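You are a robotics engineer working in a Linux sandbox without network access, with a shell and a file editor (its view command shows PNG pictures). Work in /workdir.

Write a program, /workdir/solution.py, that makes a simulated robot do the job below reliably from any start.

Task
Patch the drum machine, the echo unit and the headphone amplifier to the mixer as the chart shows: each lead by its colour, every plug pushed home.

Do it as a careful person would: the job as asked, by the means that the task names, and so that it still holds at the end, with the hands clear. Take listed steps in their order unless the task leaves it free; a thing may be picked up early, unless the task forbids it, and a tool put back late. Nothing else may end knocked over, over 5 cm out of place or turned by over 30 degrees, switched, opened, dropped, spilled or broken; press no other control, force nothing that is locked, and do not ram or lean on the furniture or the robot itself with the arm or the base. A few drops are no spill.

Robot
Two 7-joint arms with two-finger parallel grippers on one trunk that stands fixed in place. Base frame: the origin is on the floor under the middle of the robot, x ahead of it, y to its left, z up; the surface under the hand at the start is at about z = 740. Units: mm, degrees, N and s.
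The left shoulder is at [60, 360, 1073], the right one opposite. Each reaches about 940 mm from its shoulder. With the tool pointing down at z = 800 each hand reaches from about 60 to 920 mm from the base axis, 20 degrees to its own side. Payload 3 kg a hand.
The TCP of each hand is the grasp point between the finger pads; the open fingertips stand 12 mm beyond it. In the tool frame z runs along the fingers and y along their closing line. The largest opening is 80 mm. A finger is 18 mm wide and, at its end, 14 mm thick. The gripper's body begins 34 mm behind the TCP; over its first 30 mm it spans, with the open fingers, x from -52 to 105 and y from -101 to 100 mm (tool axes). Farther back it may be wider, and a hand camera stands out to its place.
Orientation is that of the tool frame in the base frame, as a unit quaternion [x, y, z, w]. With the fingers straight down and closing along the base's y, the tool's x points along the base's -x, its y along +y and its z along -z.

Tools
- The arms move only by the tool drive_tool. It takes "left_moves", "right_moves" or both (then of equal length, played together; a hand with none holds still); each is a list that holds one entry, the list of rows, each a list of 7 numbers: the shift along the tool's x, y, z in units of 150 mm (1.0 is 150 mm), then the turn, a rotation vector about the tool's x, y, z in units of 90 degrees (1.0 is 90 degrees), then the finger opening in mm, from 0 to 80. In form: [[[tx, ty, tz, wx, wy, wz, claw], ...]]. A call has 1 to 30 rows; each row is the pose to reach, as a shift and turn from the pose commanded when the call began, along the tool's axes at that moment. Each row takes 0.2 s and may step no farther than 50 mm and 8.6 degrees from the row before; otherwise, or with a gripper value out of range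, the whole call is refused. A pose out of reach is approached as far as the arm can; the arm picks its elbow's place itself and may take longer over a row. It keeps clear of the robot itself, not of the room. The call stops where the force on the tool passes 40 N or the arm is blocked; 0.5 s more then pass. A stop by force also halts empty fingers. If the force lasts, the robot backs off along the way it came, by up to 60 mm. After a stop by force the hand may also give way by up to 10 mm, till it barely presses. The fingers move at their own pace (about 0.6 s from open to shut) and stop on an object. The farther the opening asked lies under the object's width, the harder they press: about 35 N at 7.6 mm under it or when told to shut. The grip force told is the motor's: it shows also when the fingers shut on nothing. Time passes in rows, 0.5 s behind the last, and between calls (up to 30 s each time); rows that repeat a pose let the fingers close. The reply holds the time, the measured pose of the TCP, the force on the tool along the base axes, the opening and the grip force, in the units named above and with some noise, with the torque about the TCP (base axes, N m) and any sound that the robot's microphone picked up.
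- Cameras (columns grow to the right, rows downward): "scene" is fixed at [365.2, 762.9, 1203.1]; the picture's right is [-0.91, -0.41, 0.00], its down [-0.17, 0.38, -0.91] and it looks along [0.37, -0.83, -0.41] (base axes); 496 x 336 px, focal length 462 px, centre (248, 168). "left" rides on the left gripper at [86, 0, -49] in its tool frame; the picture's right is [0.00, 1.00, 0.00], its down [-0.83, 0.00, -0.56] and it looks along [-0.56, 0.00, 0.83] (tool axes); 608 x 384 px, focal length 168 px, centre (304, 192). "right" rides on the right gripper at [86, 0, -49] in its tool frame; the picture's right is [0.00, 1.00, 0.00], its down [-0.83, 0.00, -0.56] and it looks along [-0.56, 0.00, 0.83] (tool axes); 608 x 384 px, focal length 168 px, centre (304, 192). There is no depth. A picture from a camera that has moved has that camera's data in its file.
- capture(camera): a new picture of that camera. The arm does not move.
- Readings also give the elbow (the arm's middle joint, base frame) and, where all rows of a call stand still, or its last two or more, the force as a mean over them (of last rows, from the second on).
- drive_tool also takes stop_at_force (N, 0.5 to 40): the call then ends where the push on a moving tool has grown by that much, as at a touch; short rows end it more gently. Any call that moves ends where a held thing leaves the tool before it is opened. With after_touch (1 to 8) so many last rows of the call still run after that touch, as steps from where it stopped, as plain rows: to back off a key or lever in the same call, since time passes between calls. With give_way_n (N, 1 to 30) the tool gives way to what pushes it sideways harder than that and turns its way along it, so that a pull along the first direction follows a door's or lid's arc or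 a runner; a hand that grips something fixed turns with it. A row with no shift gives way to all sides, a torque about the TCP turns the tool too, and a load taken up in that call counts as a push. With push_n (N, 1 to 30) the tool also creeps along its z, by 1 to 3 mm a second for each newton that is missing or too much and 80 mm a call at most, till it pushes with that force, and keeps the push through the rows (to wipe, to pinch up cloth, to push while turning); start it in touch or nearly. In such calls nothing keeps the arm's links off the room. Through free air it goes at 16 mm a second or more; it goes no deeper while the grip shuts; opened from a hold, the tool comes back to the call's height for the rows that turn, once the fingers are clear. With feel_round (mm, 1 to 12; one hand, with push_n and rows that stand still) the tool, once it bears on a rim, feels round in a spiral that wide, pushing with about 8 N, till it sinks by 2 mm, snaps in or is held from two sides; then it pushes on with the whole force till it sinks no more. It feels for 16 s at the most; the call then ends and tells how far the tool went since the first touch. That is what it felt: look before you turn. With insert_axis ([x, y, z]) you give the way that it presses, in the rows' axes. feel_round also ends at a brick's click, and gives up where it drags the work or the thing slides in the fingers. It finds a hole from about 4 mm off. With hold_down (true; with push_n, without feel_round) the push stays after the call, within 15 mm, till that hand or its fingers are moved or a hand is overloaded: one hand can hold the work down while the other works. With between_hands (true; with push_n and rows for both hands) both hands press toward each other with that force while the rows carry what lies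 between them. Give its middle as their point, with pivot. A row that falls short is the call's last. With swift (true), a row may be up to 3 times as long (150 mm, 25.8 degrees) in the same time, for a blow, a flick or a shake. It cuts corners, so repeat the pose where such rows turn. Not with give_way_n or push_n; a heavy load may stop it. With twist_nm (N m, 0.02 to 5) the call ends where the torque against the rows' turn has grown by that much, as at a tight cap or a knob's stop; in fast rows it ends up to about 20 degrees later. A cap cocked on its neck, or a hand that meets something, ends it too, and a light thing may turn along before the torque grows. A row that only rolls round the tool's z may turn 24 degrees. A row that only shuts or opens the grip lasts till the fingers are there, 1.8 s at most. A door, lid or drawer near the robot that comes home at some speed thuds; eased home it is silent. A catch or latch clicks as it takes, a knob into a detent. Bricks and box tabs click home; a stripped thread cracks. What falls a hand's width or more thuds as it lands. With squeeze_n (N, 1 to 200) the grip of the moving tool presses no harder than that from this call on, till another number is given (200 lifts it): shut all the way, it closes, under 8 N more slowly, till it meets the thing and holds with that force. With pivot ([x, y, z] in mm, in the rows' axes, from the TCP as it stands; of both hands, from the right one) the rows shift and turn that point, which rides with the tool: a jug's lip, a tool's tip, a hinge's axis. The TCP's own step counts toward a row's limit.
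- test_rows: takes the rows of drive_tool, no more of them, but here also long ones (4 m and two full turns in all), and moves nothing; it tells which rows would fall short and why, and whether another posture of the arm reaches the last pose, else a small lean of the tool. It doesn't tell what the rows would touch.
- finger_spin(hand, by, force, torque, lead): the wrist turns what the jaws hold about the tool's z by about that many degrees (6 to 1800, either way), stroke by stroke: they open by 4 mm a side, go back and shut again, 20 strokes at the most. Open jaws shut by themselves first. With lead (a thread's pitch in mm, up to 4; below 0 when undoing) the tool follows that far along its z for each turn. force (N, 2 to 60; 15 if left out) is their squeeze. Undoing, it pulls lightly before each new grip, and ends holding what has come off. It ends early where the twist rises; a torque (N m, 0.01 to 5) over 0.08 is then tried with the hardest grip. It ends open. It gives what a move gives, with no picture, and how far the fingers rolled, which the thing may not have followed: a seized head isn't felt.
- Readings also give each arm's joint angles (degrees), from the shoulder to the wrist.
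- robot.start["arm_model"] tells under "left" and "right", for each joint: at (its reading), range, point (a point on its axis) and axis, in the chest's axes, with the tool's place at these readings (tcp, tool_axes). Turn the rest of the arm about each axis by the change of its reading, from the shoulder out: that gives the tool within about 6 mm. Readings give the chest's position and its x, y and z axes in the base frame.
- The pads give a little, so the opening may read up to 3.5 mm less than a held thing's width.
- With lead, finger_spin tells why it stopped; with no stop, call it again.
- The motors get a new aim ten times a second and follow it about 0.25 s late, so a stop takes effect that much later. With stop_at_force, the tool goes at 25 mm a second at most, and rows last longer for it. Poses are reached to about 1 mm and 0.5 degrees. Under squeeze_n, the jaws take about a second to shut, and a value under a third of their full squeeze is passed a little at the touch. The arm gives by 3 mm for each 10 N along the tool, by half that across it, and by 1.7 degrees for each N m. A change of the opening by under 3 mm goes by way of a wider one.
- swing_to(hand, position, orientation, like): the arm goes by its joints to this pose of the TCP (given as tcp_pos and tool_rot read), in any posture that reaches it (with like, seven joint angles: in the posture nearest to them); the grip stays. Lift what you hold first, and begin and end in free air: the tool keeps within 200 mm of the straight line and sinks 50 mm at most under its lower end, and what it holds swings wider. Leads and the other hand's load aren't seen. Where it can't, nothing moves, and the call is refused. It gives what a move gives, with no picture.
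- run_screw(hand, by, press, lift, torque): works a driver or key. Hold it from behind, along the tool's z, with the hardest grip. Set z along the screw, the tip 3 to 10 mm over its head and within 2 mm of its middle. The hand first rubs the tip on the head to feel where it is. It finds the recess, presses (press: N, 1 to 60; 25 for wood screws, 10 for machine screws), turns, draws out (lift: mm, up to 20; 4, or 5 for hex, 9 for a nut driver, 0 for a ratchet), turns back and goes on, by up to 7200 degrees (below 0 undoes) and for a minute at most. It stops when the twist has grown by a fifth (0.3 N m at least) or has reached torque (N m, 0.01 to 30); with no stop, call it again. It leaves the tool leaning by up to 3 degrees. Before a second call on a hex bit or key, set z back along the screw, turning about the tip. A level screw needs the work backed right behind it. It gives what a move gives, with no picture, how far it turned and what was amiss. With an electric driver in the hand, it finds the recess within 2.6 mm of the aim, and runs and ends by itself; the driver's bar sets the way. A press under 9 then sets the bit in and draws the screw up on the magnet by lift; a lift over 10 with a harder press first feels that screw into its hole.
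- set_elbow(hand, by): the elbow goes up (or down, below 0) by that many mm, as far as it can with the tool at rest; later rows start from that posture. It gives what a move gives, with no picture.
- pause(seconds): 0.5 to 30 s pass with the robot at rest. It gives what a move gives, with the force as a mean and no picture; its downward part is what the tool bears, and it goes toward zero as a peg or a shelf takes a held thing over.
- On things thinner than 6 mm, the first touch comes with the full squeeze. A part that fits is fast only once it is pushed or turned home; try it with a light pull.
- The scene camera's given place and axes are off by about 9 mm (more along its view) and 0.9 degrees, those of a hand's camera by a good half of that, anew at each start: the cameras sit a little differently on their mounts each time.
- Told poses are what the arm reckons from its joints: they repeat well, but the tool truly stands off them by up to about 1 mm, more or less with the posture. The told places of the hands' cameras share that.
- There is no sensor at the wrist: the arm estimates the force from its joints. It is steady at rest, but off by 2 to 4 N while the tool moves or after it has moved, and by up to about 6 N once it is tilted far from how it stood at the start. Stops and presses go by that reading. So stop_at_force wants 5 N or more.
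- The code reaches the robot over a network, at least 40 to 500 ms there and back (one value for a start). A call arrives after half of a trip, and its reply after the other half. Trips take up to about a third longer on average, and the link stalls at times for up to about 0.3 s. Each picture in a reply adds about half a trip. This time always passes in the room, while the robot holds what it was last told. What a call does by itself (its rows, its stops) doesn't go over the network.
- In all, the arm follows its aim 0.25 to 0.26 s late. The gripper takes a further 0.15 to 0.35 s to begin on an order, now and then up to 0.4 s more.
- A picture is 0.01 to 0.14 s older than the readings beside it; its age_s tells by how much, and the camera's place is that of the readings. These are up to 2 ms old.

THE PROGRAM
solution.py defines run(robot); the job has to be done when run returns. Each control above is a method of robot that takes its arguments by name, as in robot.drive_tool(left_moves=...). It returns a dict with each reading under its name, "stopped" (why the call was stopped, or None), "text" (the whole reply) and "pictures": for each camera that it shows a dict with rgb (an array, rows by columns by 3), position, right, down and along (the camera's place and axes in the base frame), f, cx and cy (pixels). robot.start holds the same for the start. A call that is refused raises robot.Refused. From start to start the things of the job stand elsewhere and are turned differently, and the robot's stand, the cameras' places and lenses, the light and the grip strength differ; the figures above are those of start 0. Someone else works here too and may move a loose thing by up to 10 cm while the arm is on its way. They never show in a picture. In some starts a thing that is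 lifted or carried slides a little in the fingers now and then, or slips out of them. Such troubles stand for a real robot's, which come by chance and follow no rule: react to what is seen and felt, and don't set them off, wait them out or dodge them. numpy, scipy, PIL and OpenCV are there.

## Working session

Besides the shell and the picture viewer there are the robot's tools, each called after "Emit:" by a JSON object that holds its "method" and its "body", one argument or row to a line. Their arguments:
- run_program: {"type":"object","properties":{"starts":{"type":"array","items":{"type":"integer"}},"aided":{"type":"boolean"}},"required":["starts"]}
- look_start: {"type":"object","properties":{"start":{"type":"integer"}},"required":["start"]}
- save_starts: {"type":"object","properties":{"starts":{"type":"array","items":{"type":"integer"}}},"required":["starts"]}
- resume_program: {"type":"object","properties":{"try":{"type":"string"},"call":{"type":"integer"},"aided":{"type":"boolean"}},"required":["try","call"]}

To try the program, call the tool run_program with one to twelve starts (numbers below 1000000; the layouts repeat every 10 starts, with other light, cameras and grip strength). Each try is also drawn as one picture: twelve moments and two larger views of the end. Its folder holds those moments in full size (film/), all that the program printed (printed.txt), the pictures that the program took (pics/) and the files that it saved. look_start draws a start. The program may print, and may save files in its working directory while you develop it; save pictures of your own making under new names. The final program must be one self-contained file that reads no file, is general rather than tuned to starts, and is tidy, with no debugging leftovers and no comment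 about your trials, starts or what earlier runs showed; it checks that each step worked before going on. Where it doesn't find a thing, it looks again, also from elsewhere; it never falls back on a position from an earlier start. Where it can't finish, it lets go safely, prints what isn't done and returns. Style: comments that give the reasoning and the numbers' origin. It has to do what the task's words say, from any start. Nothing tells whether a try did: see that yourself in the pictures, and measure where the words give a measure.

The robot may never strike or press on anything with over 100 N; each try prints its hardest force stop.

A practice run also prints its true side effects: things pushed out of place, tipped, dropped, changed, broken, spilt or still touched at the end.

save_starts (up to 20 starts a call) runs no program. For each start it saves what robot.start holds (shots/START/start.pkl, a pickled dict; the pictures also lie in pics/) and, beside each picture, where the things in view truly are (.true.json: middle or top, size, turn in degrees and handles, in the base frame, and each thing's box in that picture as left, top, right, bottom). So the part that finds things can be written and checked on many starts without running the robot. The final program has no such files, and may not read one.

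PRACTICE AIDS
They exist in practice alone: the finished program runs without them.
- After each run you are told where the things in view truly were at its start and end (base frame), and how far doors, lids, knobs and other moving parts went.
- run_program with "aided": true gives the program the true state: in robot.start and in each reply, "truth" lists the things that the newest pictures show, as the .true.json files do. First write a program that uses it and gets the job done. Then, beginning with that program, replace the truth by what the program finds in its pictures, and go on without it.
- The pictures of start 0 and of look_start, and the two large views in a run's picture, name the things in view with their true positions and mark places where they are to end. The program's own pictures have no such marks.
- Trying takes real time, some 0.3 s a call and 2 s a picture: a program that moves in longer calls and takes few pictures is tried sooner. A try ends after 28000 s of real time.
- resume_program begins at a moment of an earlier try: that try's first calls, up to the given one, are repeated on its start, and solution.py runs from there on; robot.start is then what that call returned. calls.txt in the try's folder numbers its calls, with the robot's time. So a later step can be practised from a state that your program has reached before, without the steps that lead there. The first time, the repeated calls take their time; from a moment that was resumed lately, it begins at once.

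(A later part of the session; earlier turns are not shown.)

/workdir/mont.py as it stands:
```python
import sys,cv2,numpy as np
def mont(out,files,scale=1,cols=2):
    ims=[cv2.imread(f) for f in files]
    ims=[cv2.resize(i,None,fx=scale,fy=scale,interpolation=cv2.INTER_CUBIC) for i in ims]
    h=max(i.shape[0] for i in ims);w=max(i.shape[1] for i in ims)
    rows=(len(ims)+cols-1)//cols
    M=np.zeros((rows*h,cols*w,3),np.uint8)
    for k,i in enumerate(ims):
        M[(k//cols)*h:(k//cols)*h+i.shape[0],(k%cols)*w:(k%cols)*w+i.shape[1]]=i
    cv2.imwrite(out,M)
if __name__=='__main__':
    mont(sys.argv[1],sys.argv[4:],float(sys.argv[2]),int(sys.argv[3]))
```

View /workdir/v/d.png

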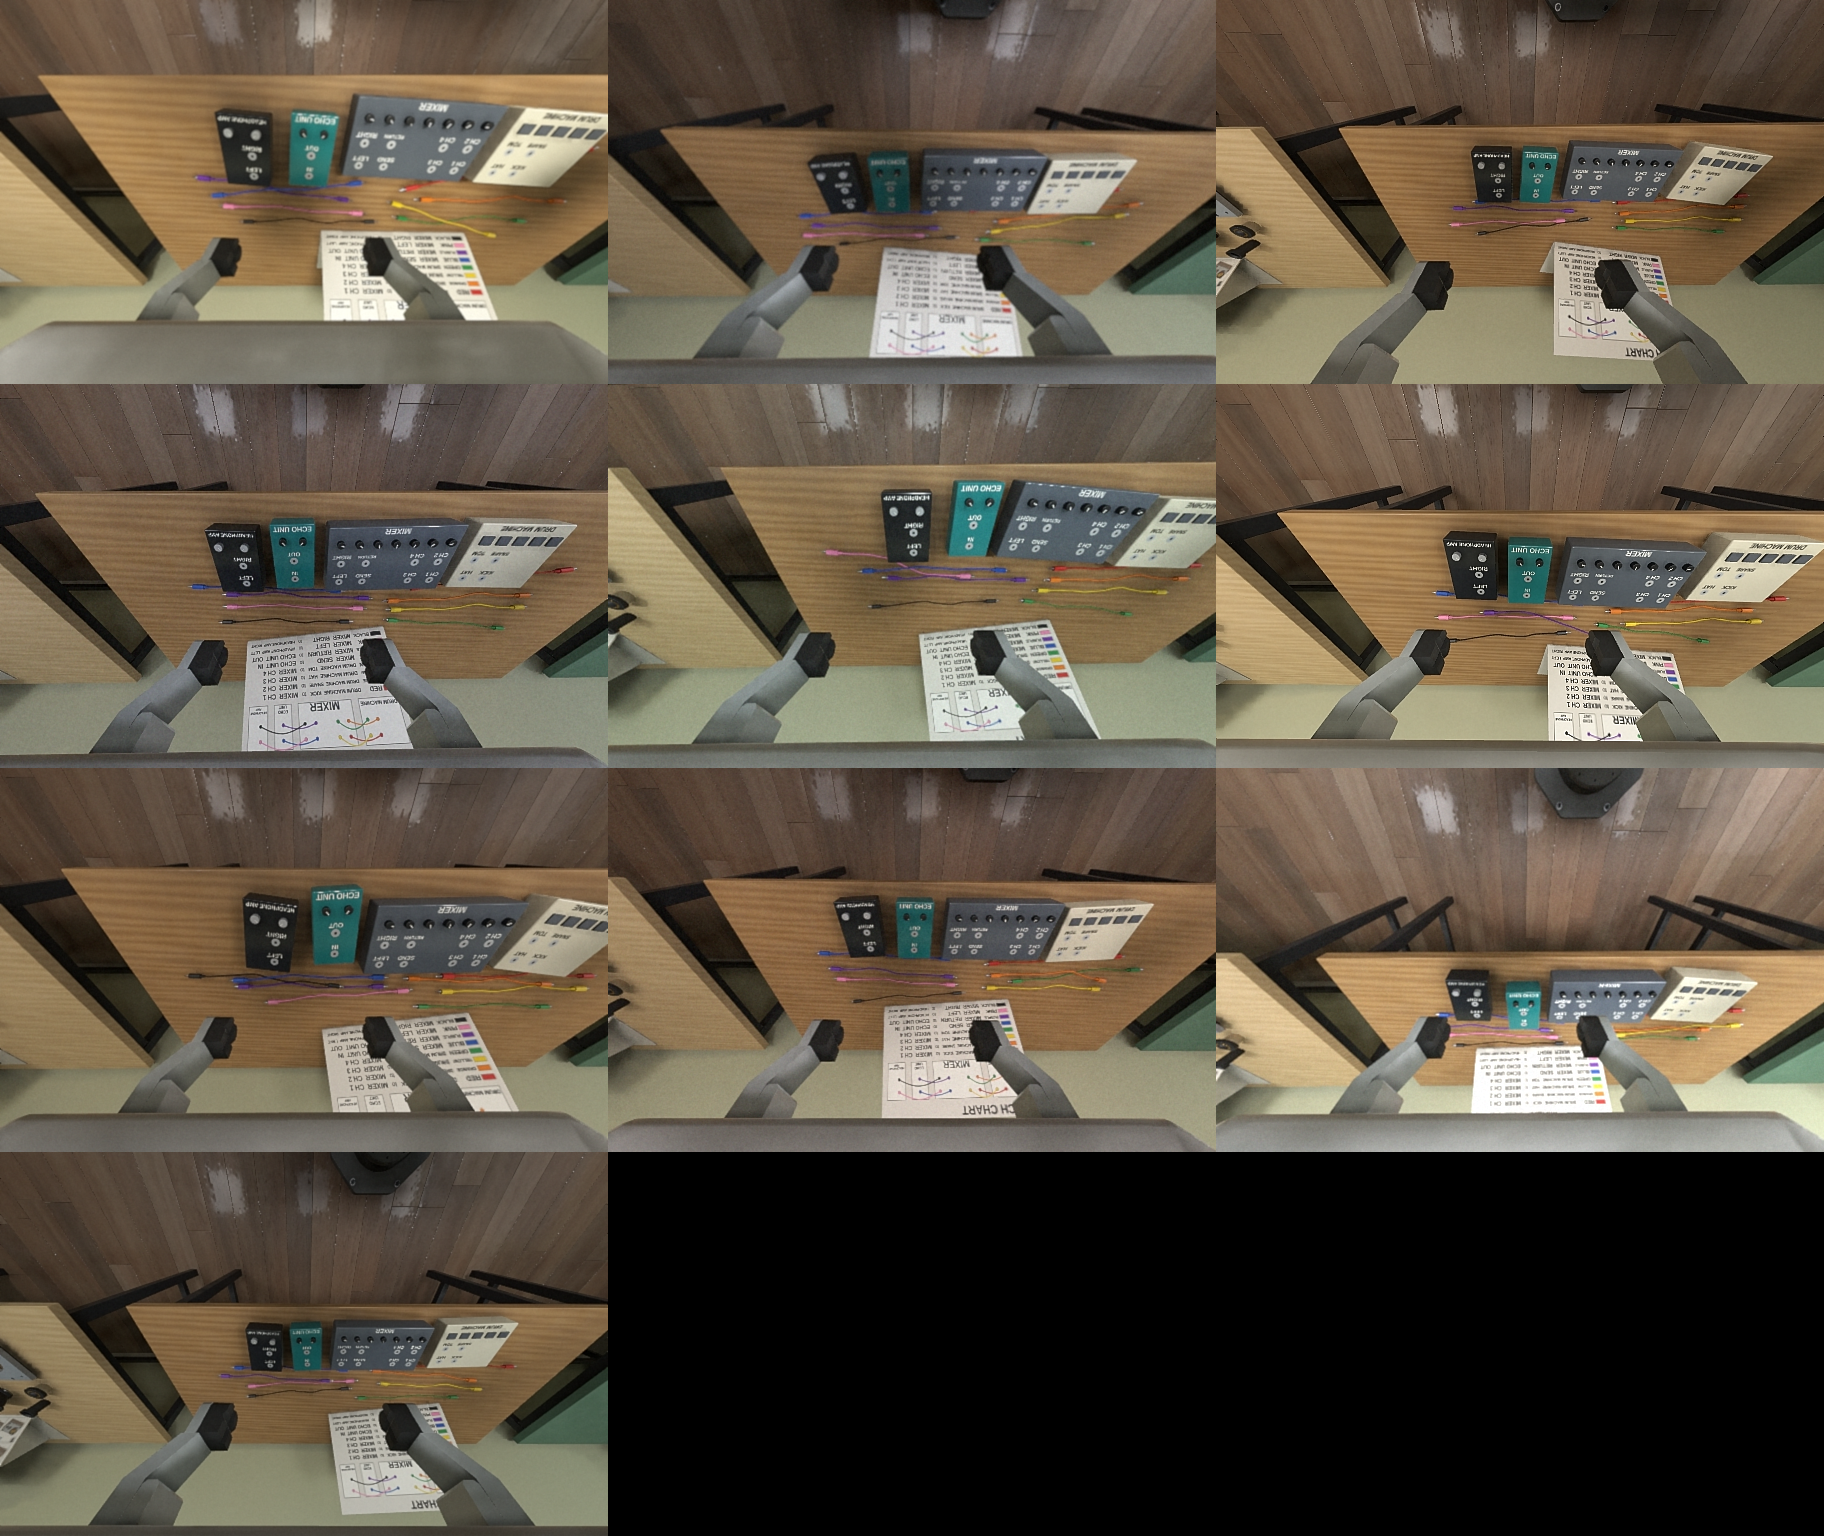

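```bash
cd /workdir; python3 -c "
import pickle,numpy as np
from scipy.spatial.transform import Rotation as R
np.set_printoptions(precision=2,suppress=True)
for s in range(10):
    st=pickle.load(open(f'shots/{s}/start.pkl','rb'))
    for h in ['left','right']:
        r=R.from_quat(st[h+'_tool_rot']).as_matrix();p=st['pictures'][h]
        print(s,h,r.T@(p['position']-st[h+'_tcp_pos']),r.T@p['along'],r.T@p['right'],p['f'])
"
cat > lib0.py <<'E'
import numpy as np, pickle, time
from scipy.spatial.transform import Rotation as Rot
np.set_printoptions(precision=2,suppress=True,linewidth=160)
def unit(v):
    v=np.asarray(v,float); return v/np.linalg.norm(v)
def frame(z,y):
    z=unit(z); y=np.asarray(y,float); y=unit(y-z*(y@z)); return np.column_stack([np.cross(y,z),y,z])
def rot(axis,deg): return Rot.from_rotvec(unit(axis)*np.radians(deg)).as_matrix()
DOWN=frame([0,0,-1],[0,1,0])
class Bot:
    def __init__(s,robot):
        s.r=robot; s.last=robot.start; s.claw={h:robot.start[h+'_grip_width'] for h in('left','right')}; s.n=0; s.log=[]
        s.claw={h:(80 if v>70 else v) for h,v in s.claw.items()}
    def pose(s,h): return np.array(s.last[h+'_tcp_pos']),Rot.from_quat(s.last[h+'_tool_rot']).as_matrix()
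    def upd(s,r):
        s.last={**s.last,**r}; return r
    def move(s,h,p=None,R=None,claw=None,step=40,astep=8,hold=0,**kw):
        if claw is not None: s.claw[h]=claw
        p0,R0=s.pose(h)
        p=p0 if p is None else np.asarray(p,float); R=R0 if R is None else R
        while True:
            p0,R0=s.pose(h)
            d=R0.T@(p-p0); w=Rot.from_matrix(R0.T@R).as_rotvec(degrees=True)
            n=max(1,int(np.ceil(max(np.linalg.norm(d)/step,np.linalg.norm(w)/astep))))
            m=min(n,30-hold)
            rows=[[*(d*k/n/150),*(w*k/n/90),s.claw[h]] for k in range(1,m+1)]
            rows+=[rows[-1]]*hold
            r=s.upd(s.r.drive_tool(**{h+'_moves':[[[float(x) for x in q] for q in rows]]},**kw))
            if m==n or r['stopped']: break
        e=np.linalg.norm(s.pose(h)[0]-p)
        if r['stopped'] or e>3: print('move',h,p,'stopped',r['stopped'],'err',e,s.pose(h)[0])
        return r
    def snap(s,cam,tag=''):
        r=s.upd(s.r.capture(camera=cam)); p=r['pictures'][cam]
        s.n+=1
        pickle.dump({'pic':p,'state':{k:v for k,v in s.last.items() if k not in('pictures','arm_model')},'tag':tag,'cam':cam},open(f'snap{s.n:03d}.pkl','wb'))
        return p
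E
cat lib0.py > solution.py; cat >> solution.py <<'E'
def run(robot):
    b=Bot(robot)
    t=time.time()
    Rl=rot([0,1,0],25)@DOWN
    for h,ys in (('left',[150,0]),('right',[-200,-380])):
        for y in ys:
            r=b.move(h,[660,y,900],Rl)
            print(r['text'], r['pictures'].keys())
            b.snap(h)
        b.move(h,[600,300 if h=='left' else -300,1000],DOWN)
    b.move('left',[780,300,790],rot([0,0,1],-60)@DOWN); b.snap('left')
    b.move('left',[700,340,790],rot([0,0,1],-90)@DOWN); b.snap('left')
    b.snap('scene')
    b.move('left',[700,340,900],DOWN)
    print(time.time()-t)
E
```

```text
0 left [ 86.6   -0.13 -48.53] [-0.56  0.    0.83] [ 0.  1. -0.] 168.3
0 right [ 86.    0.6 -48.7] [-0.56  0.    0.83] [ 0.  1. -0.] 168.3
1 left [ 86.5   -0.43 -48.23] [-0.56 -0.    0.83] [-0.  1. -0.] 168.3
1 right [ 86.5    0.53 -48.6 ] [-0.56 -0.    0.83] [-0.  1. -0.] 168.3
2 left [ 86.7   0.2 -48.8] [-0.56  0.    0.83] [ 0.  1. -0.] 168.3
2 right [ 85.5   0.5 -48.8] [-0.56  0.    0.83] [-0.  1. -0.] 168.3
3 left [ 86.2    0.8  -48.77] [-0.56 -0.    0.83] [0. 1. 0.] 168.3
3 right [ 85.1    0.23 -48.8 ] [-0.56  0.    0.83] [ 0.  1. -0.] 168.3
4 left [ 86.5   -0.13 -48.9 ] [-0.56 -0.    0.83] [-0.  1.  0.] 168.3
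4 right [ 85.7    1.03 -48.87] [-0.56 -0.    0.83] [-0.  1.  0.] 168.3
5 left [ 85.3   -0.57 -48.8 ] [-0.56  0.    0.83] [ 0.  1. -0.] 168.3
5 right [ 86.1  -0.5 -48.6] [-0.56  0.    0.83] [ 0.  1. -0.] 168.3
6 left [ 85.9    0.63 -48.7 ] [-0.56  0.    0.83] [-0.  1. -0.] 168.3
6 right [ 85.3   -0.07 -48.77] [-0.56 -0.    0.83] [-0.  1.  0.] 168.3
7 left [ 86.3    0.1  -48.53] [-0.56 -0.    0.83] [-0.  1.  0.] 168.3
7 right [ 85.6    0.5  -48.87] [-0.56 -0.    0.83] [-0.  1.  0.] 168.3
8 left [ 86.2   -0.8  -49.03] [-0.56  0.    0.83] [-0.  1. -0.] 168.3
8 right [ 86.8    0.4  -48.57] [-0.56 -0.    0.83] [-0.  1.  0.] 168.3
9 left [ 85.5   -0.37 -48.6 ] [-0.56  0.    0.83] [ 0.  1. -0.] 168.3
9 right [ 86.2  -0.4 -48.7] [-0.56  0.    0.83] [-0.  1. -0.] 168.3
```

Emit:
{"method": "run_program", "body": {
  "starts": [0],
  "aided": true
}}

```text
start 0: the program ran to its end; ended at 18 s after 16 calls; force stops 0; side effects: none; picture: runs/002_start0/film.png
truly, at the start (base frame, mm): red patch lead middle [716.0, 115.0, 743.0]; red jack plug middle [669.0, 277.0, 747.0], turned 109.0 degrees; red jack plug middle [763.0, -48.0, 746.0], turned -1.0 degrees; orange patch lead middle [800.0, 170.0, 743.0]; orange jack plug middle [803.0, 339.0, 746.0], turned 178.0 degrees; orange jack plug middle [797.0, 1.0, 746.0], turned 0.0 degrees; yellow patch lead middle [871.0, 90.0, 745.0]; yellow jack plug middle [928.0, 249.0, 746.0], turned 165.0 degrees; yellow jack plug middle [811.0, -69.0, 746.0], turned -19.0 degrees; green patch lead middle [870.0, 127.0, 743.0]; green jack plug middle [871.0, 293.0, 746.0], turned -21.0 degrees; green jack plug middle [860.0, -39.0, 746.0], turned -47.0 degrees; blue patch lead middle [767.0, -347.0,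 744.0]; blue jack plug middle [749.0, -179.0, 746.0], turned -178.0 degrees; blue jack plug middle [783.0, -515.0, 746.0], turned -6.0 degrees; purple patch lead middle [766.0, -368.0, 743.0]
truly, at the end (base frame, mm): red patch lead middle [716.0, 115.0, 743.0]; red jack plug middle [669.0, 277.0, 747.0], turned 109.0 degrees; red jack plug middle [763.0, -48.0, 746.0], turned -1.0 degrees; orange patch lead middle [800.0, 170.0, 743.0]; orange jack plug middle [803.0, 339.0, 746.0], turned 178.0 degrees; orange jack plug middle [797.0, 1.0, 746.0], turned 0.0 degrees; yellow patch lead middle [871.0, 90.0, 745.0]; yellow jack plug middle [928.0, 249.0, 746.0], turned 165.0 degrees; yellow jack plug middle [811.0, -69.0, 746.0], turned -19.0 degrees; green patch lead middle [870.0, 127.0, 743.0]; green jack plug middle [871.0, 293.0, 746.0], turned -21.0 degrees; green jack plug middle [860.0, -39.0, 746.0], turned -47.0 degrees; blue patch lead middle [767.0, -347.0, 744.0]; blue jack plug middle [749.0, -179.0, 746.0], turned -178.0 degrees; blue jack plug middle [783.0, -515.0, 746.0], turned -6.0 degrees; purple patch lead middle [766.0, -368.0, 743.0]
]
chest axes: [[1.0, -0.0002, -0.0002], [0.0002, 1.0, 0.0001], [0.0002, -0.0001, 1.0]] dict_keys([])
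t: 3.0
left_tcp_pos: [659.7, 1.1, 900.7]
left_tool_rot: [-0.001, 0.976, 0.001, -0.216]
left_ft_force: [-0.2, 0.4, -0.5]
left_wrist_torque: [-0.11, 0.03, -0.05]
left_grip_width: 80.1
left_gripper_force: 0.0
left_joint angles: [22.4, 55.4, 9.4, 56.7, 4.1, 90.3, 28.6]
left_elbow: [338.0, 230.9, 1185.1]
right_tcp_pos: [630.0, -303.6, 1024.8]
right_tool_rot: [0.0, 1.0, 0.0, 0.001]
right_ft_force: [-1.1, -2.0, 1.8]
right_wrist_torque: [0.24, 0.11, 0.15]
right_grip_width: 80.1
right_gripper_force: 0.0
right_joint angles: [4.4, 6.9, 1.3, 116.9, -0.2, 56.1, 5.8]
right_elbow: [179.1, -349.2, 1376.9]
left joints allow a turn about the tool's z of: [250.0, -100.0]
chest position: [0.1, 0.2, 1072.9]
chest axes: [[1.0, -0.0001, 0.0], [0.0001, 1.0, -0.0002], [0.0, 0.0002, 1.0]] dict_keys([])
t: 7.2
left_tcp_pos: [600.7, 300.4, 998.4]
left_tool_rot: [0.001, 1.0, -0.002, -0.002]
left_ft_force: [-0.3, -0.2, -1.8]
left_wrist_torque: [-0.06, -0.07, -0.06]
left_grip_width: 80.1
left_gripper_force: 0.0
left_joint angles: [5.6, 4.2, 0.7, 124.6, 0.2, 51.3, 6.1]
left_elbow: [164.8, 348.9, 1382.1]
right_tcp_pos: [659.7, -199.7, 899.3]
right_tool_rot: [0.001, 0.977, -0.001, -0.215]
right_ft_force: [-1.1, -1.7, 0.7]
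right_wrist_torque: [0.1, -0.18, 0.05]
right_grip_width: 80.1
right_gripper_force: 0.1
right_joint angles: [9.5, 38.4, 4.9, 85.7, 2.7, 80.2, 13.1]
right_elbow: [316.0, -310.1, 1270.0]
right joints allow a turn about the tool's z of: [120.0, -250.0]
chest position: [0.3, -0.0, 1072.9]
chest axes: [[1.0, 0.0001, -0.0002], [-0.0001, 1.0, 0.0], [0.0002, 0.0, 1.0]] dict_keys([])
t: 8.8
left_tcp_pos: [600.7, 299.9, 998.5]
left_tool_rot: [0.001, 1.0, -0.002, -0.001]
left_ft_force: [-0.6, -0.3, -1.1]
left_wrist_torque: [0.07, -0.04, 0.15]
left_grip_width: 80.1
left_gripper_force: 0.1
left_joint angles: [5.6, 4.2, 0.7, 124.6, 0.2, 51.3, 6.1]
left_elbow: [164.8, 348.9, 1382.1]
right_tcp_pos: [660.8, -380.3, 900.9]
right_tool_rot: [0.0, 0.976, 0.002, -0.216]
right_ft_force: [-0.9, 2.7, -0.8]
right_wrist_torque: [-0.34, 0.16, 0.16]
right_grip_width: 80.1
right_gripper_force: 0.1
right_joint angles: [-1.5, 35.2, -0.4, 90.7, -0.3, 79.1, -1.8]
right_elbow: [308.9, -367.0, 1284.0]
right joints allow a turn about the tool's z of: [130.0, -240.0]
chest position: [0.1, 0.1, 1072.9]
chest axes: [[1.0, -0.0001, 0.0], [0.0001, 1.0, -0.0001], [0.0, 0.0001, 1.0]] dict_keys([])
16.417659997940063
```

```bash
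cd /workdir; ls runs/002_start0 runs/002_start0/pics; cat runs/002_start0/calls.txt | cut -c1-200; python3 mont.py v/a.png 1.5 2 runs/002_start0/pics/00[1-9]*.png runs/002_start0/pics/01*.png
```

```text
runs/002_start0:
calls.txt
film
film.png
pics
printed.txt
snap001.pkl
snap002.pkl
snap003.pkl
snap004.pkl
snap005.pkl
snap006.pkl
snap007.pkl
solution.py

runs/002_start0/pics:
000_left.json
000_left.png
000_right.json
000_right.png
000_scene.json
000_scene.png
002_left.json
002_left.png
004_left.json
004_left.png
008_right.json
008_right.png
010_right.json
010_right.png
014_left.json
014_left.png
016_left.json
016_left.png
017_scene.json
017_scene.png
1 1.5 s drive_tool
2 1.6 s capture
3 3.0 s drive_tool
4 3.0 s capture
5 5.4 s drive_tool
6 7.2 s drive_tool
7 7.2 s capture
8 8.8 s drive_tool
9 8.9 s capture
10 11.0 s drive_tool
11 13.2 s drive_tool
12 13.3 s capture
13 14.7 s drive_tool
14 14.7 s capture
15 14.8 s capture
16 17.8 s drive_tool
```

View /workdir/v/a.png

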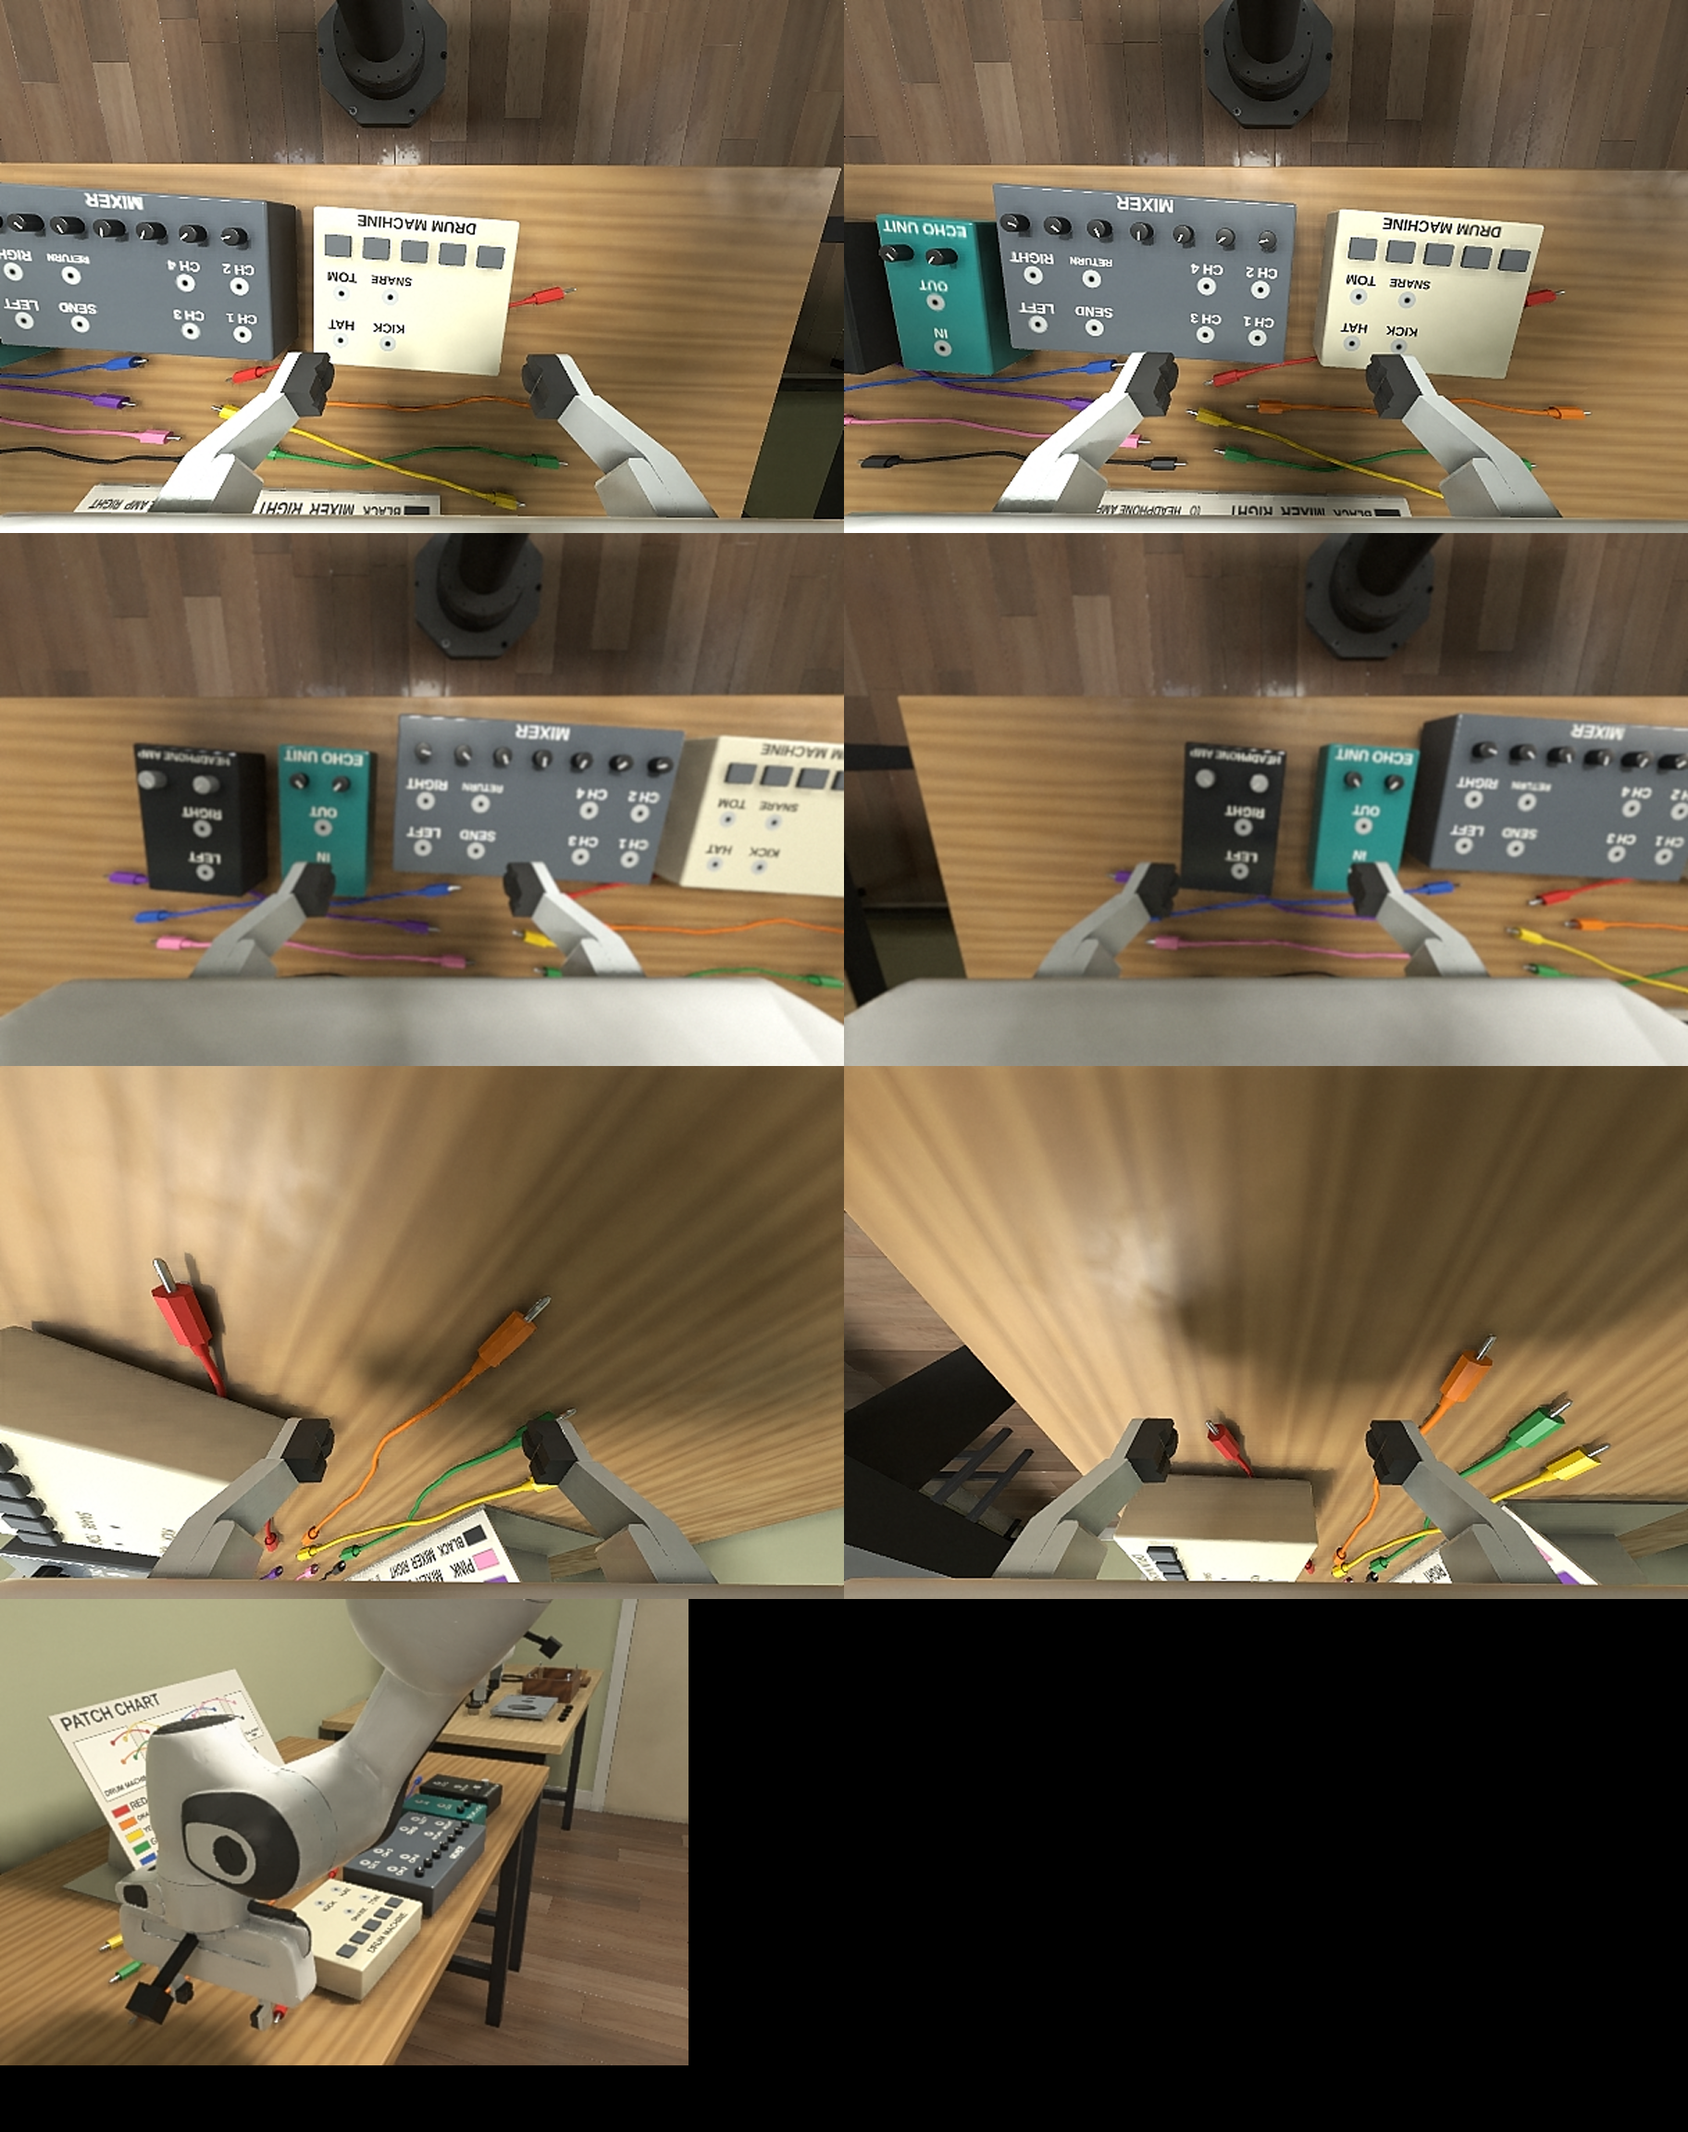

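```bash
cd /workdir; cat > crop.py <<'E'
import sys,cv2,numpy as np
# crop.py out scale file x0 y0 x1 y1 [file x0 ...]
out=sys.argv[1];sc=float(sys.argv[2]);a=sys.argv[3:]
ims=[]
for i in range(0,len(a),5):
    x0,y0,x1,y1=map(int,a[i+1:i+5]); ims.append(cv2.resize(cv2.imread(a[i])[y0:y1,x0:x1],None,fx=sc,fy=sc,interpolation=cv2.INTER_CUBIC))
h=max(i.shape[0] for i in ims)
cv2.imwrite(out,np.hstack([np.pad(i,((0,h-i.shape[0]),(0,4),(0,0))) for i in ims]))
E
P=runs/002_start0/pics; python3 crop.py v/a.png 4 $P/014_left.png 80 120 240 290 $P/016_left.png 180 220 380 350
python3 -c "
import pickle
d=pickle.load(open('runs/002_start0/snap005.pkl','rb'))
print(d['state']['truth'])
print(d['state']['text'])"
```

```text
[{'name': 'red patch lead', 'centre': [716.0, 115.0, 743.0], 'corners': [[756.0, -26.0, 746.0], [756.0, -26.0, 746.0], [675.0, 255.0, 745.0], [675.0, 255.0, 745.0]], 'top_z': 746.0}, {'name': 'red jack plug', 'centre': [669.0, 277.0, 747.0], 'size': [12.0, 12.0, 50.0], 'yaw': 109.0, 'tilt': 94, 'foot_top_z': [739.0, 754.0]}, {'name': 'red jack plug', 'centre': [763.0, -48.0, 746.0], 'size': [12.0, 12.0, 50.0], 'yaw': -1.0, 'tilt': 90, 'foot_top_z': [740.0, 752.0]}, {'name': 'orange patch lead', 'centre': [800.0, 170.0, 743.0], 'corners': [[798.0, 24.0, 746.0], [798.0, 24.0, 746.0], [803.0, 316.0, 746.0], [803.0, 316.0, 746.0]], 'top_z': 746.0}, {'name': 'orange jack plug', 'centre': [803.0, 339.0, 746.0], 'size': [12.0, 12.0, 50.0], 'yaw': 178.0, 'tilt': 90, 'foot_top_z': [740.0, 752.0]}, {'name': 'orange jack plug', 'centre': [797.0, 1.0, 746.0], 'size': [12.0, 12.0, 50.0], 'yaw': 0.0, 'tilt': 90, 'foot_top_z': [740.0, 752.0]}, {'name': 'yellow patch lead', 'centre': [871.0, 90.0, 745.0], 'corners': [[818.0, -47.0, 746.0], [922.0, 227.0, 746.0], [922.0, 227.0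, 746.0], [818.0, -47.0, 746.0]], 'top_z': 751.0}, {'name': 'yellow jack plug', 'centre': [928.0, 249.0, 746.0], 'size': [12.0, 12.0, 50.0], 'yaw': 165.0, 'tilt': 90, 'foot_top_z': [738.0, 754.0]}, {'name': 'yellow jack plug', 'centre': [811.0, -69.0, 746.0], 'size': [12.0, 12.0, 50.0], 'yaw': -19.0, 'tilt': 90, 'foot_top_z': [738.0, 754.0]}, {'name': 'green patch lead', 'centre': [870.0, 127.0, 743.0], 'corners': [[866.0, -16.0, 746.0], [866.0, -16.0, 746.0], [868.0, 271.0, 746.0], [868.0, 271.0, 746.0]], 'top_z': 746.0}, {'name': 'green jack plug', 'centre': [871.0, 293.0, 746.0], 'size': [12.0, 12.0, 50.0], 'yaw': -21.0, 'tilt': 90, 'foot_top_z': [740.0, 752.0]}, {'name': 'green jack plug', 'centre': [860.0, -39.0, 746.0], 'size': [12.0, 12.0, 50.0], 'yaw': -47.0, 'tilt': 90, 'foot_top_z': [740.0, 752.0]}, {'name': 'blue patch lead', 'centre': [767.0, -347.0, 744.0], 'corners': [[781.0, -492.0, 746.0], [781.0, -492.0, 746.0], [752.0, -202.0, 746.0], [752.0, -202.0, 746.0]], 'top_z': 746.0}, {'name': 'blue jack plug', 'centre': [749.0, -179.0, 746.0], 'size': [12.0, 12.0, 50.0], 'yaw': -178.0, 'tilt': 90, 'foot_top_z': [740.0, 752.0]}, {'name': 'purple patch lead', 'centre': [766.0, -368.0, 743.0], 'corners': [[737.0, -510.0, 746.0], [793.0, -225.0, 746.0], [793.0, -225.0, 746.0], [737.0, -510.0, 746.0]], 'top_z': 746.0}, {'name': 'purple jack plug', 'centre': [797.0, -203.0, 746.0], 'size': [12.0, 12.0, 50.0], 'yaw': -128.0, 'tilt': 90, 'foot_top_z': [740.0, 752.0]}]
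taken
```

View /workdir/v/a.png

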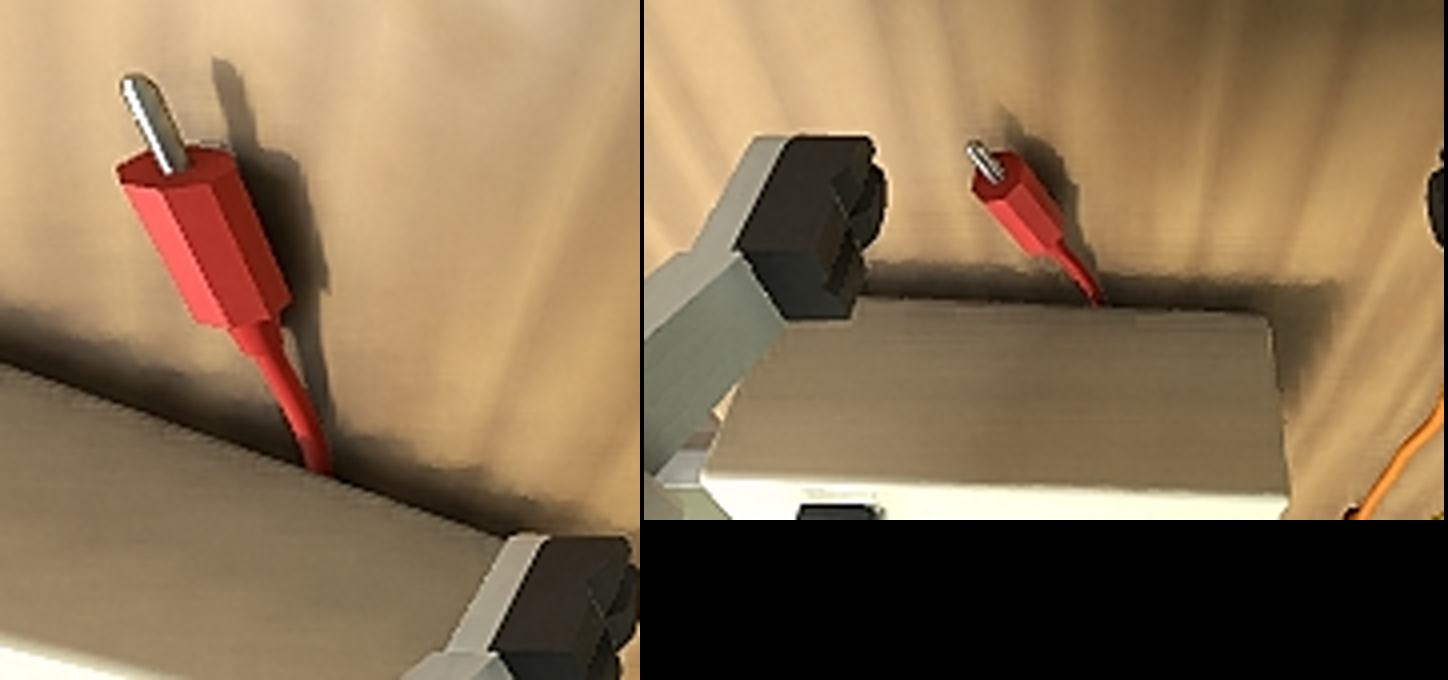

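```bash
cd /workdir; cat lib0.py > solution.py; cat >> solution.py <<'E'
CAMP=np.array([86,0,-49.]); CAMA=np.array([-.56,0,.83])
def look(b,h,eye,target,right):
    # tool pose that puts the camera at eye looking at target
    a=unit(np.array(target,float)-eye); C=frame(a,right); T=frame(CAMA,[0,1,0]); R=C@T.T
    b.move(h,np.array(eye)-R@CAMP,R)
def run(robot):
    b=Bot(robot)
    # right hand horizontal, pointing to +y
    b.move('right',[550,-60,950],frame([0,1,-0.001],[1,0,0])@np.eye(3) if False else rot([1,0,0],80)@DOWN)
    print(b.pose('right'))
    look(b,'left',np.array([550,60,1010.]),[550,-60,950],[1,0,0]) if False else None
    b.move('left',[560,120,1000],rot([0,0,1],-90)@DOWN); b.snap('left')
    b.move('left',[550,20,930],rot([0,0,1],-90)@DOWN); b.snap('left')
    b.move('left',[560,120,1000],rot([0,0,1],-90)@DOWN)
    b.move('right',[550,-60,950],rot([1,0,0],80)@rot([0,0,1],90)@DOWN)
    b.move('left',[550,70,950],rot([0,0,1],-90)@DOWN); b.snap('left')
    b.move('left',[520,70,950],rot([0,0,1],-90)@DOWN); b.snap('left'); b.snap('scene')
    b.move('left',[600,300,1000],DOWN)
    b.move('right',[600,-300,1000],DOWN)
    # support function, on the free desk
    b.move('left',[650,470,860],DOWN,claw=0)
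    for ax,t in [([0,1,0],0),([0,1,0],20),([0,1,0],30),([0,1,0],-30),([0,1,0],-45),([0,1,0],-55),([0,1,0],-65),([1,0,0],15),([1,0,0],25)]:
        R=rot([0,0,1],0)@DOWN@rot(ax,t)
        if ax[1] and t>0: x=690
        else: x=660
        if ax[1] and t<0: R=rot([0,0,1],-90)@R
        b.move('left',[x,430,830],R)
        r=b.move('left',[x,430,730],R,step=5,stop_at_force=6)
        print(ax,t,b.pose('left')[0],b.pose('left')[1][:,2],b.pose('left')[1][:,0],r['left_ft_force'],r['left_wrist_torque'])
        b.snap('scene')
        b.move('left',[x,430,830],R)
E
```

```text
(no output)
```

Emit:
{"method": "run_program", "body": {
  "starts": [0]
}}

```text
start 0: the program ran to its end; ended at 78 s after 51 calls; force stops 1, the hardest at 40 N; side effects: none; picture: runs/003_start0/film.png
truly, at the start (base frame, mm): red patch lead middle [716.0, 115.0, 743.0]; red jack plug middle [669.0, 277.0, 747.0], turned 109.0 degrees; red jack plug middle [763.0, -48.0, 746.0], turned -1.0 degrees; orange patch lead middle [800.0, 170.0, 743.0]; orange jack plug middle [803.0, 339.0, 746.0], turned 178.0 degrees; orange jack plug middle [797.0, 1.0, 746.0], turned 0.0 degrees; yellow patch lead middle [871.0, 90.0, 745.0]; yellow jack plug middle [928.0, 249.0, 746.0], turned 165.0 degrees; yellow jack plug middle [811.0, -69.0, 746.0], turned -19.0 degrees; green patch lead middle [870.0, 127.0, 743.0]; green jack plug middle [871.0, 293.0, 746.0], turned -21.0 degrees; green jack plug middle [860.0, -39.0, 746.0], turned -47.0 degrees; blue patch lead middle [767.0, -347.0, 744.0]; blue jack plug middle [749.0, -179.0, 746.0], turned -178.0 degrees; blue jack plug middle [783.0, -515.0, 746.0], turned -6.0 degrees; purple patch lead middle [766.0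, -368.0, 743.0]
truly, at the end (base frame, mm): red patch lead middle [716.0, 115.0, 743.0]; red jack plug middle [669.0, 277.0, 747.0], turned 109.0 degrees; red jack plug middle [763.0, -48.0, 746.0], turned -1.0 degrees; orange patch lead middle [800.0, 170.0, 743.0]; orange jack plug middle [803.0, 339.0, 746.0], turned 178.0 degrees; orange jack plug middle [797.0, 1.0, 746.0], turned 0.0 degrees; yellow patch lead middle [871.0, 90.0, 745.0]; yellow jack plug middle [928.0, 249.0, 746.0], turned 165.0 degrees; yellow jack plug middle [811.0, -69.0, 746.0], turned -19.0 degrees; green patch lead middle [870.0, 127.0, 743.0]; green jack plug middle [871.0, 293.0, 746.0], turned -21.0 degrees; green jack plug middle [860.0, -39.0, 746.0], turned -47.0 degrees; blue patch lead middle [767.0, -347.0, 744.0]; blue jack plug middle [749.0, -179.0, 746.0], turned -178.0 degrees; blue jack plug middle [783.0, -515.0, 746.0], turned -6.0 degrees; purple patch lead middle [766.0, -368.0, 743.0]
0.94] [-0.94 -0.    0.34] [-1.6, -0.2, 0.5] [0.02, -0.12, -0.02]
move left [690. 430. 730.] stopped stopped in row 17 (left hand): the force on the tool changed by as much as was asked; the commanded pose now lies on the row's line, as far along as the tool got err 24.403483357914272 [690.4 429.9 754.4]
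[0, 1, 0] 30 [690.4 429.9 754.4] [-0.5  -0.   -0.87] [-0.87  0.    0.5 ] [-0.7, -0.9, -1.0] [0.07, 0.1, -0.19]
move left [660. 430. 730.] stopped stopped in row 18 (left hand): the force on the tool changed by as much as was asked; the commanded pose now lies on the row's line, as far along as the tool got err 24.724684022247935 [660.1 431.1 754.7]
[0, 1, 0] -30 [660.1 431.1 754.7] [ 0.   -0.5  -0.87] [-0.01  0.87 -0.5 ] [-0.2, 1.6, 1.9] [0.07, 0.01, 0.05]
move left [660. 430. 730.] stopped stopped in row 13 (left hand): the force on the tool changed by as much as was asked; the commanded pose now lies on the row's line, as far along as the tool got err 41.90047732425011 [660.2 430.  771.9]
[0, 1, 0] -45 [660.2 430.  771.9] [ 0.   -0.7  -0.71] [-0.01  0.71 -0.7 ] [0.7, 1.1, 1.4] [0.06, 0.18, 0.07]
move left [660. 430. 730.] stopped stopped in row 10 (left hand): the force on the tool changed by as much as was asked; the commanded pose now lies on the row's line, as far along as the tool got err 59.60335561023391 [660.2 430.6 789.6]
[0, 1, 0] -55 [660.2 430.6 789.6] [-0.   -0.82 -0.57] [-0.    0.57 -0.82] [-0.9, 0.9, 2.0] [0.18, 0.08, 0.08]
move left [660. 430. 730.] stopped stopped in row 6 (left hand): the force on the tool changed by as much as was asked; the commanded pose now lies on the row's line, as far along as the tool got err 79.70533231848422 [660.2 430.9 809.7]
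[0, 1, 0] -65 [660.2 430.9 809.7] [ 0.   -0.91 -0.42] [ 0.    0.42 -0.91] [-0.9, 1.5, 1.4] [0.15, 0.19, 0.2]
move left [660. 430. 730.] stopped stopped in row 18 (left hand): the force on the tool changed by as much as was asked; the commanded pose now lies on the row's line, as far along as the tool got err 25.001799935204662 [660.3 430.  755. ]
[1, 0, 0] 15 [660.3 430.  755. ] [-0.   -0.26 -0.97] [-1.  0.  0.] [-1.1, 0.5, 1.7] [-0.01, -0.06, 0.09]
move left [660. 430. 730.] stopped stopped in row 17 (left hand): the force on the tool changed by as much as was asked; the commanded pose now lies on the row's line, as far along as the tool got err 26.601503716895426 [660.2 430.2 756.6]
[1, 0, 0] 25 [660.2 430.2 756.6] [ 0.   -0.42 -0.91] [-1. -0.  0.] [-0.5, -0.5, 0.4] [0.09, -0.06, 0.11]
```

```bash
cd /workdir; cut -c1-260 runs/003_start0/printed.txt | head -20; ls runs/003_start0/pics/*.png; P=runs/003_start0/pics; python3 mont.py v/a.png 1.4 2 $(ls $P/*left.png | tail -n +2); python3 mont.py v/b.png 1 4 $(ls $P/*scene.png | tail -n +2)
```

```text
(array([550. , -59.7, 949.9]), array([[-1.  , -0.  ,  0.  ],
       [-0.  ,  0.17,  0.98],
       [-0.  ,  0.98, -0.17]]))
move left [660. 430. 730.] stopped stopped in row 18 (left hand): the force on the tool passed its limit at 40 N (the readings are from after the stop); the commanded pose is now the measured one err 21.701152043152042 [659.8 429.9 751.7]
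[0, 1, 0] 0 [659.8 429.9 751.7] [-0.  0. -1.] [-1. -0.  0.] [0.4, -0.5, 1.0] [0.13, 0.14, 0.13]
move left [690. 430. 730.] stopped stopped in row 17 (left hand): the force on the tool changed by as much as was asked; the commanded pose now lies on the row's line, as far along as the tool got err 23.905229553384316 [690.4 429.7 753.9]
[0, 1, 0] 20 [690.4 429.7 753.9] [-0.34  0.   -0.94] [-0.94 -0.    0.34] [-1.6, -0.2, 0.5] [0.02, -0.12, -0.02]
move left [690. 430. 730.] stopped stopped in row 17 (left hand): the force on the tool changed by as much as was asked; the commanded pose now lies on the row's line, as far along as the tool got err 24.403483357914272 [690.4 429.9 754.4]
[0, 1, 0] 30 [690.4 429.9 754.4] [-0.5  -0.   -0.87] [-0.87  0.    0.5 ] [-0.7, -0.9, -1.0] [0.07, 0.1, -0.19]
move left [660. 430. 730.] stopped stopped in row 18 (left hand): the force on the tool changed by as much as was asked; the commanded pose now lies on the row's line, as far along as the tool got err 24.724684022247935 [660.1 431.1 754.7]
[0, 1, 0] -30 [660.1 431.1 754.7] [ 0.   -0.5  -0.87] [-0.01  0.87 -0.5 ] [-0.2, 1.6, 1.9] [0.07, 0.01, 0.05]
move left [660. 430. 730.] stopped stopped in row 13 (left hand): the force on the tool changed by as much as was asked; the commanded pose now lies on the row's line, as far along as the tool got err 41.90047732425011 [660.2 430.  771.9]
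[0, 1, 0] -45 [660.2 430.  771.9] [ 0.   -0.7  -0.71] [-0.01  0.71 -0.7 ] [0.7, 1.1, 1.4] [0.06, 0.18, 0.07]
move left [660. 430. 730.] stopped stopped in row 10 (left hand): the force on the tool changed by as much as was asked; the commanded pose now lies on the row's line, as far along as the tool got err 59.60335561023391 [660.2 430.6 789.6]
[0, 1, 0] -55 [660.2 430.6 789.6] [-0.   -0.82 -0.57] [-0.    0.57 -0.82] [-0.9, 0.9, 2.0] [0.18, 0.08, 0.08]
move left [660. 430. 730.] stopped stopped in row 6 (left hand): the force on the tool changed by as much as was asked; the commanded pose now lies on the row's line, as far along as the tool got err 79.70533231848422 [660.2 430.9 809.7]
[0, 1, 0] -65 [660.2 430.9 809.7] [ 0.   -0.91 -0.42] [ 0.    0.42 -0.91] [-0.9, 1.5, 1.4] [0.15, 0.19, 0.2]
move left [660. 430. 730.] stopped stopped in row 18 (left hand): the force on the tool changed by as much as was asked; the commanded pose now lies on the row's line, as far along as the tool got err 25.001799935204662 [660.3 430.  755. ]
[1, 0, 0] 15 [660.3 430.  755. ] [-0.   -0.26 -0.97] [-1.  0.  0.] [-1.1, 0.5, 1.7] [-0.01, -0.06, 0.09]
move left [660. 430. 730.] stopped stopped in row 17 (left hand): the force on the tool changed by as much as was asked; the commanded pose now lies on the row's line, as far along as the tool got err 26.601503716895426 [660.2 430.2 756.6]
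runs/003_start0/pics/000_left.png
runs/003_start0/pics/000_right.png
runs/003_start0/pics/000_scene.png
runs/003_start0/pics/004_left.png
runs/003_start0/pics/006_left.png
runs/003_start0/pics/011_left.png
runs/003_start0/pics/013_left.png
runs/003_start0/pics/014_scene.png
runs/003_start0/pics/022_scene.png
runs/003_start0/pics/027_scene.png
runs/003_start0/pics/032_scene.png
runs/003_start0/pics/037_scene.png
runs/003_start0/pics/042_scene.png
runs/003_start0/pics/046_scene.png
runs/003_start0/pics/050_scene.png
runs/003_start0/pics/055_scene.png
runs/003_start0/pics/060_scene.png
```

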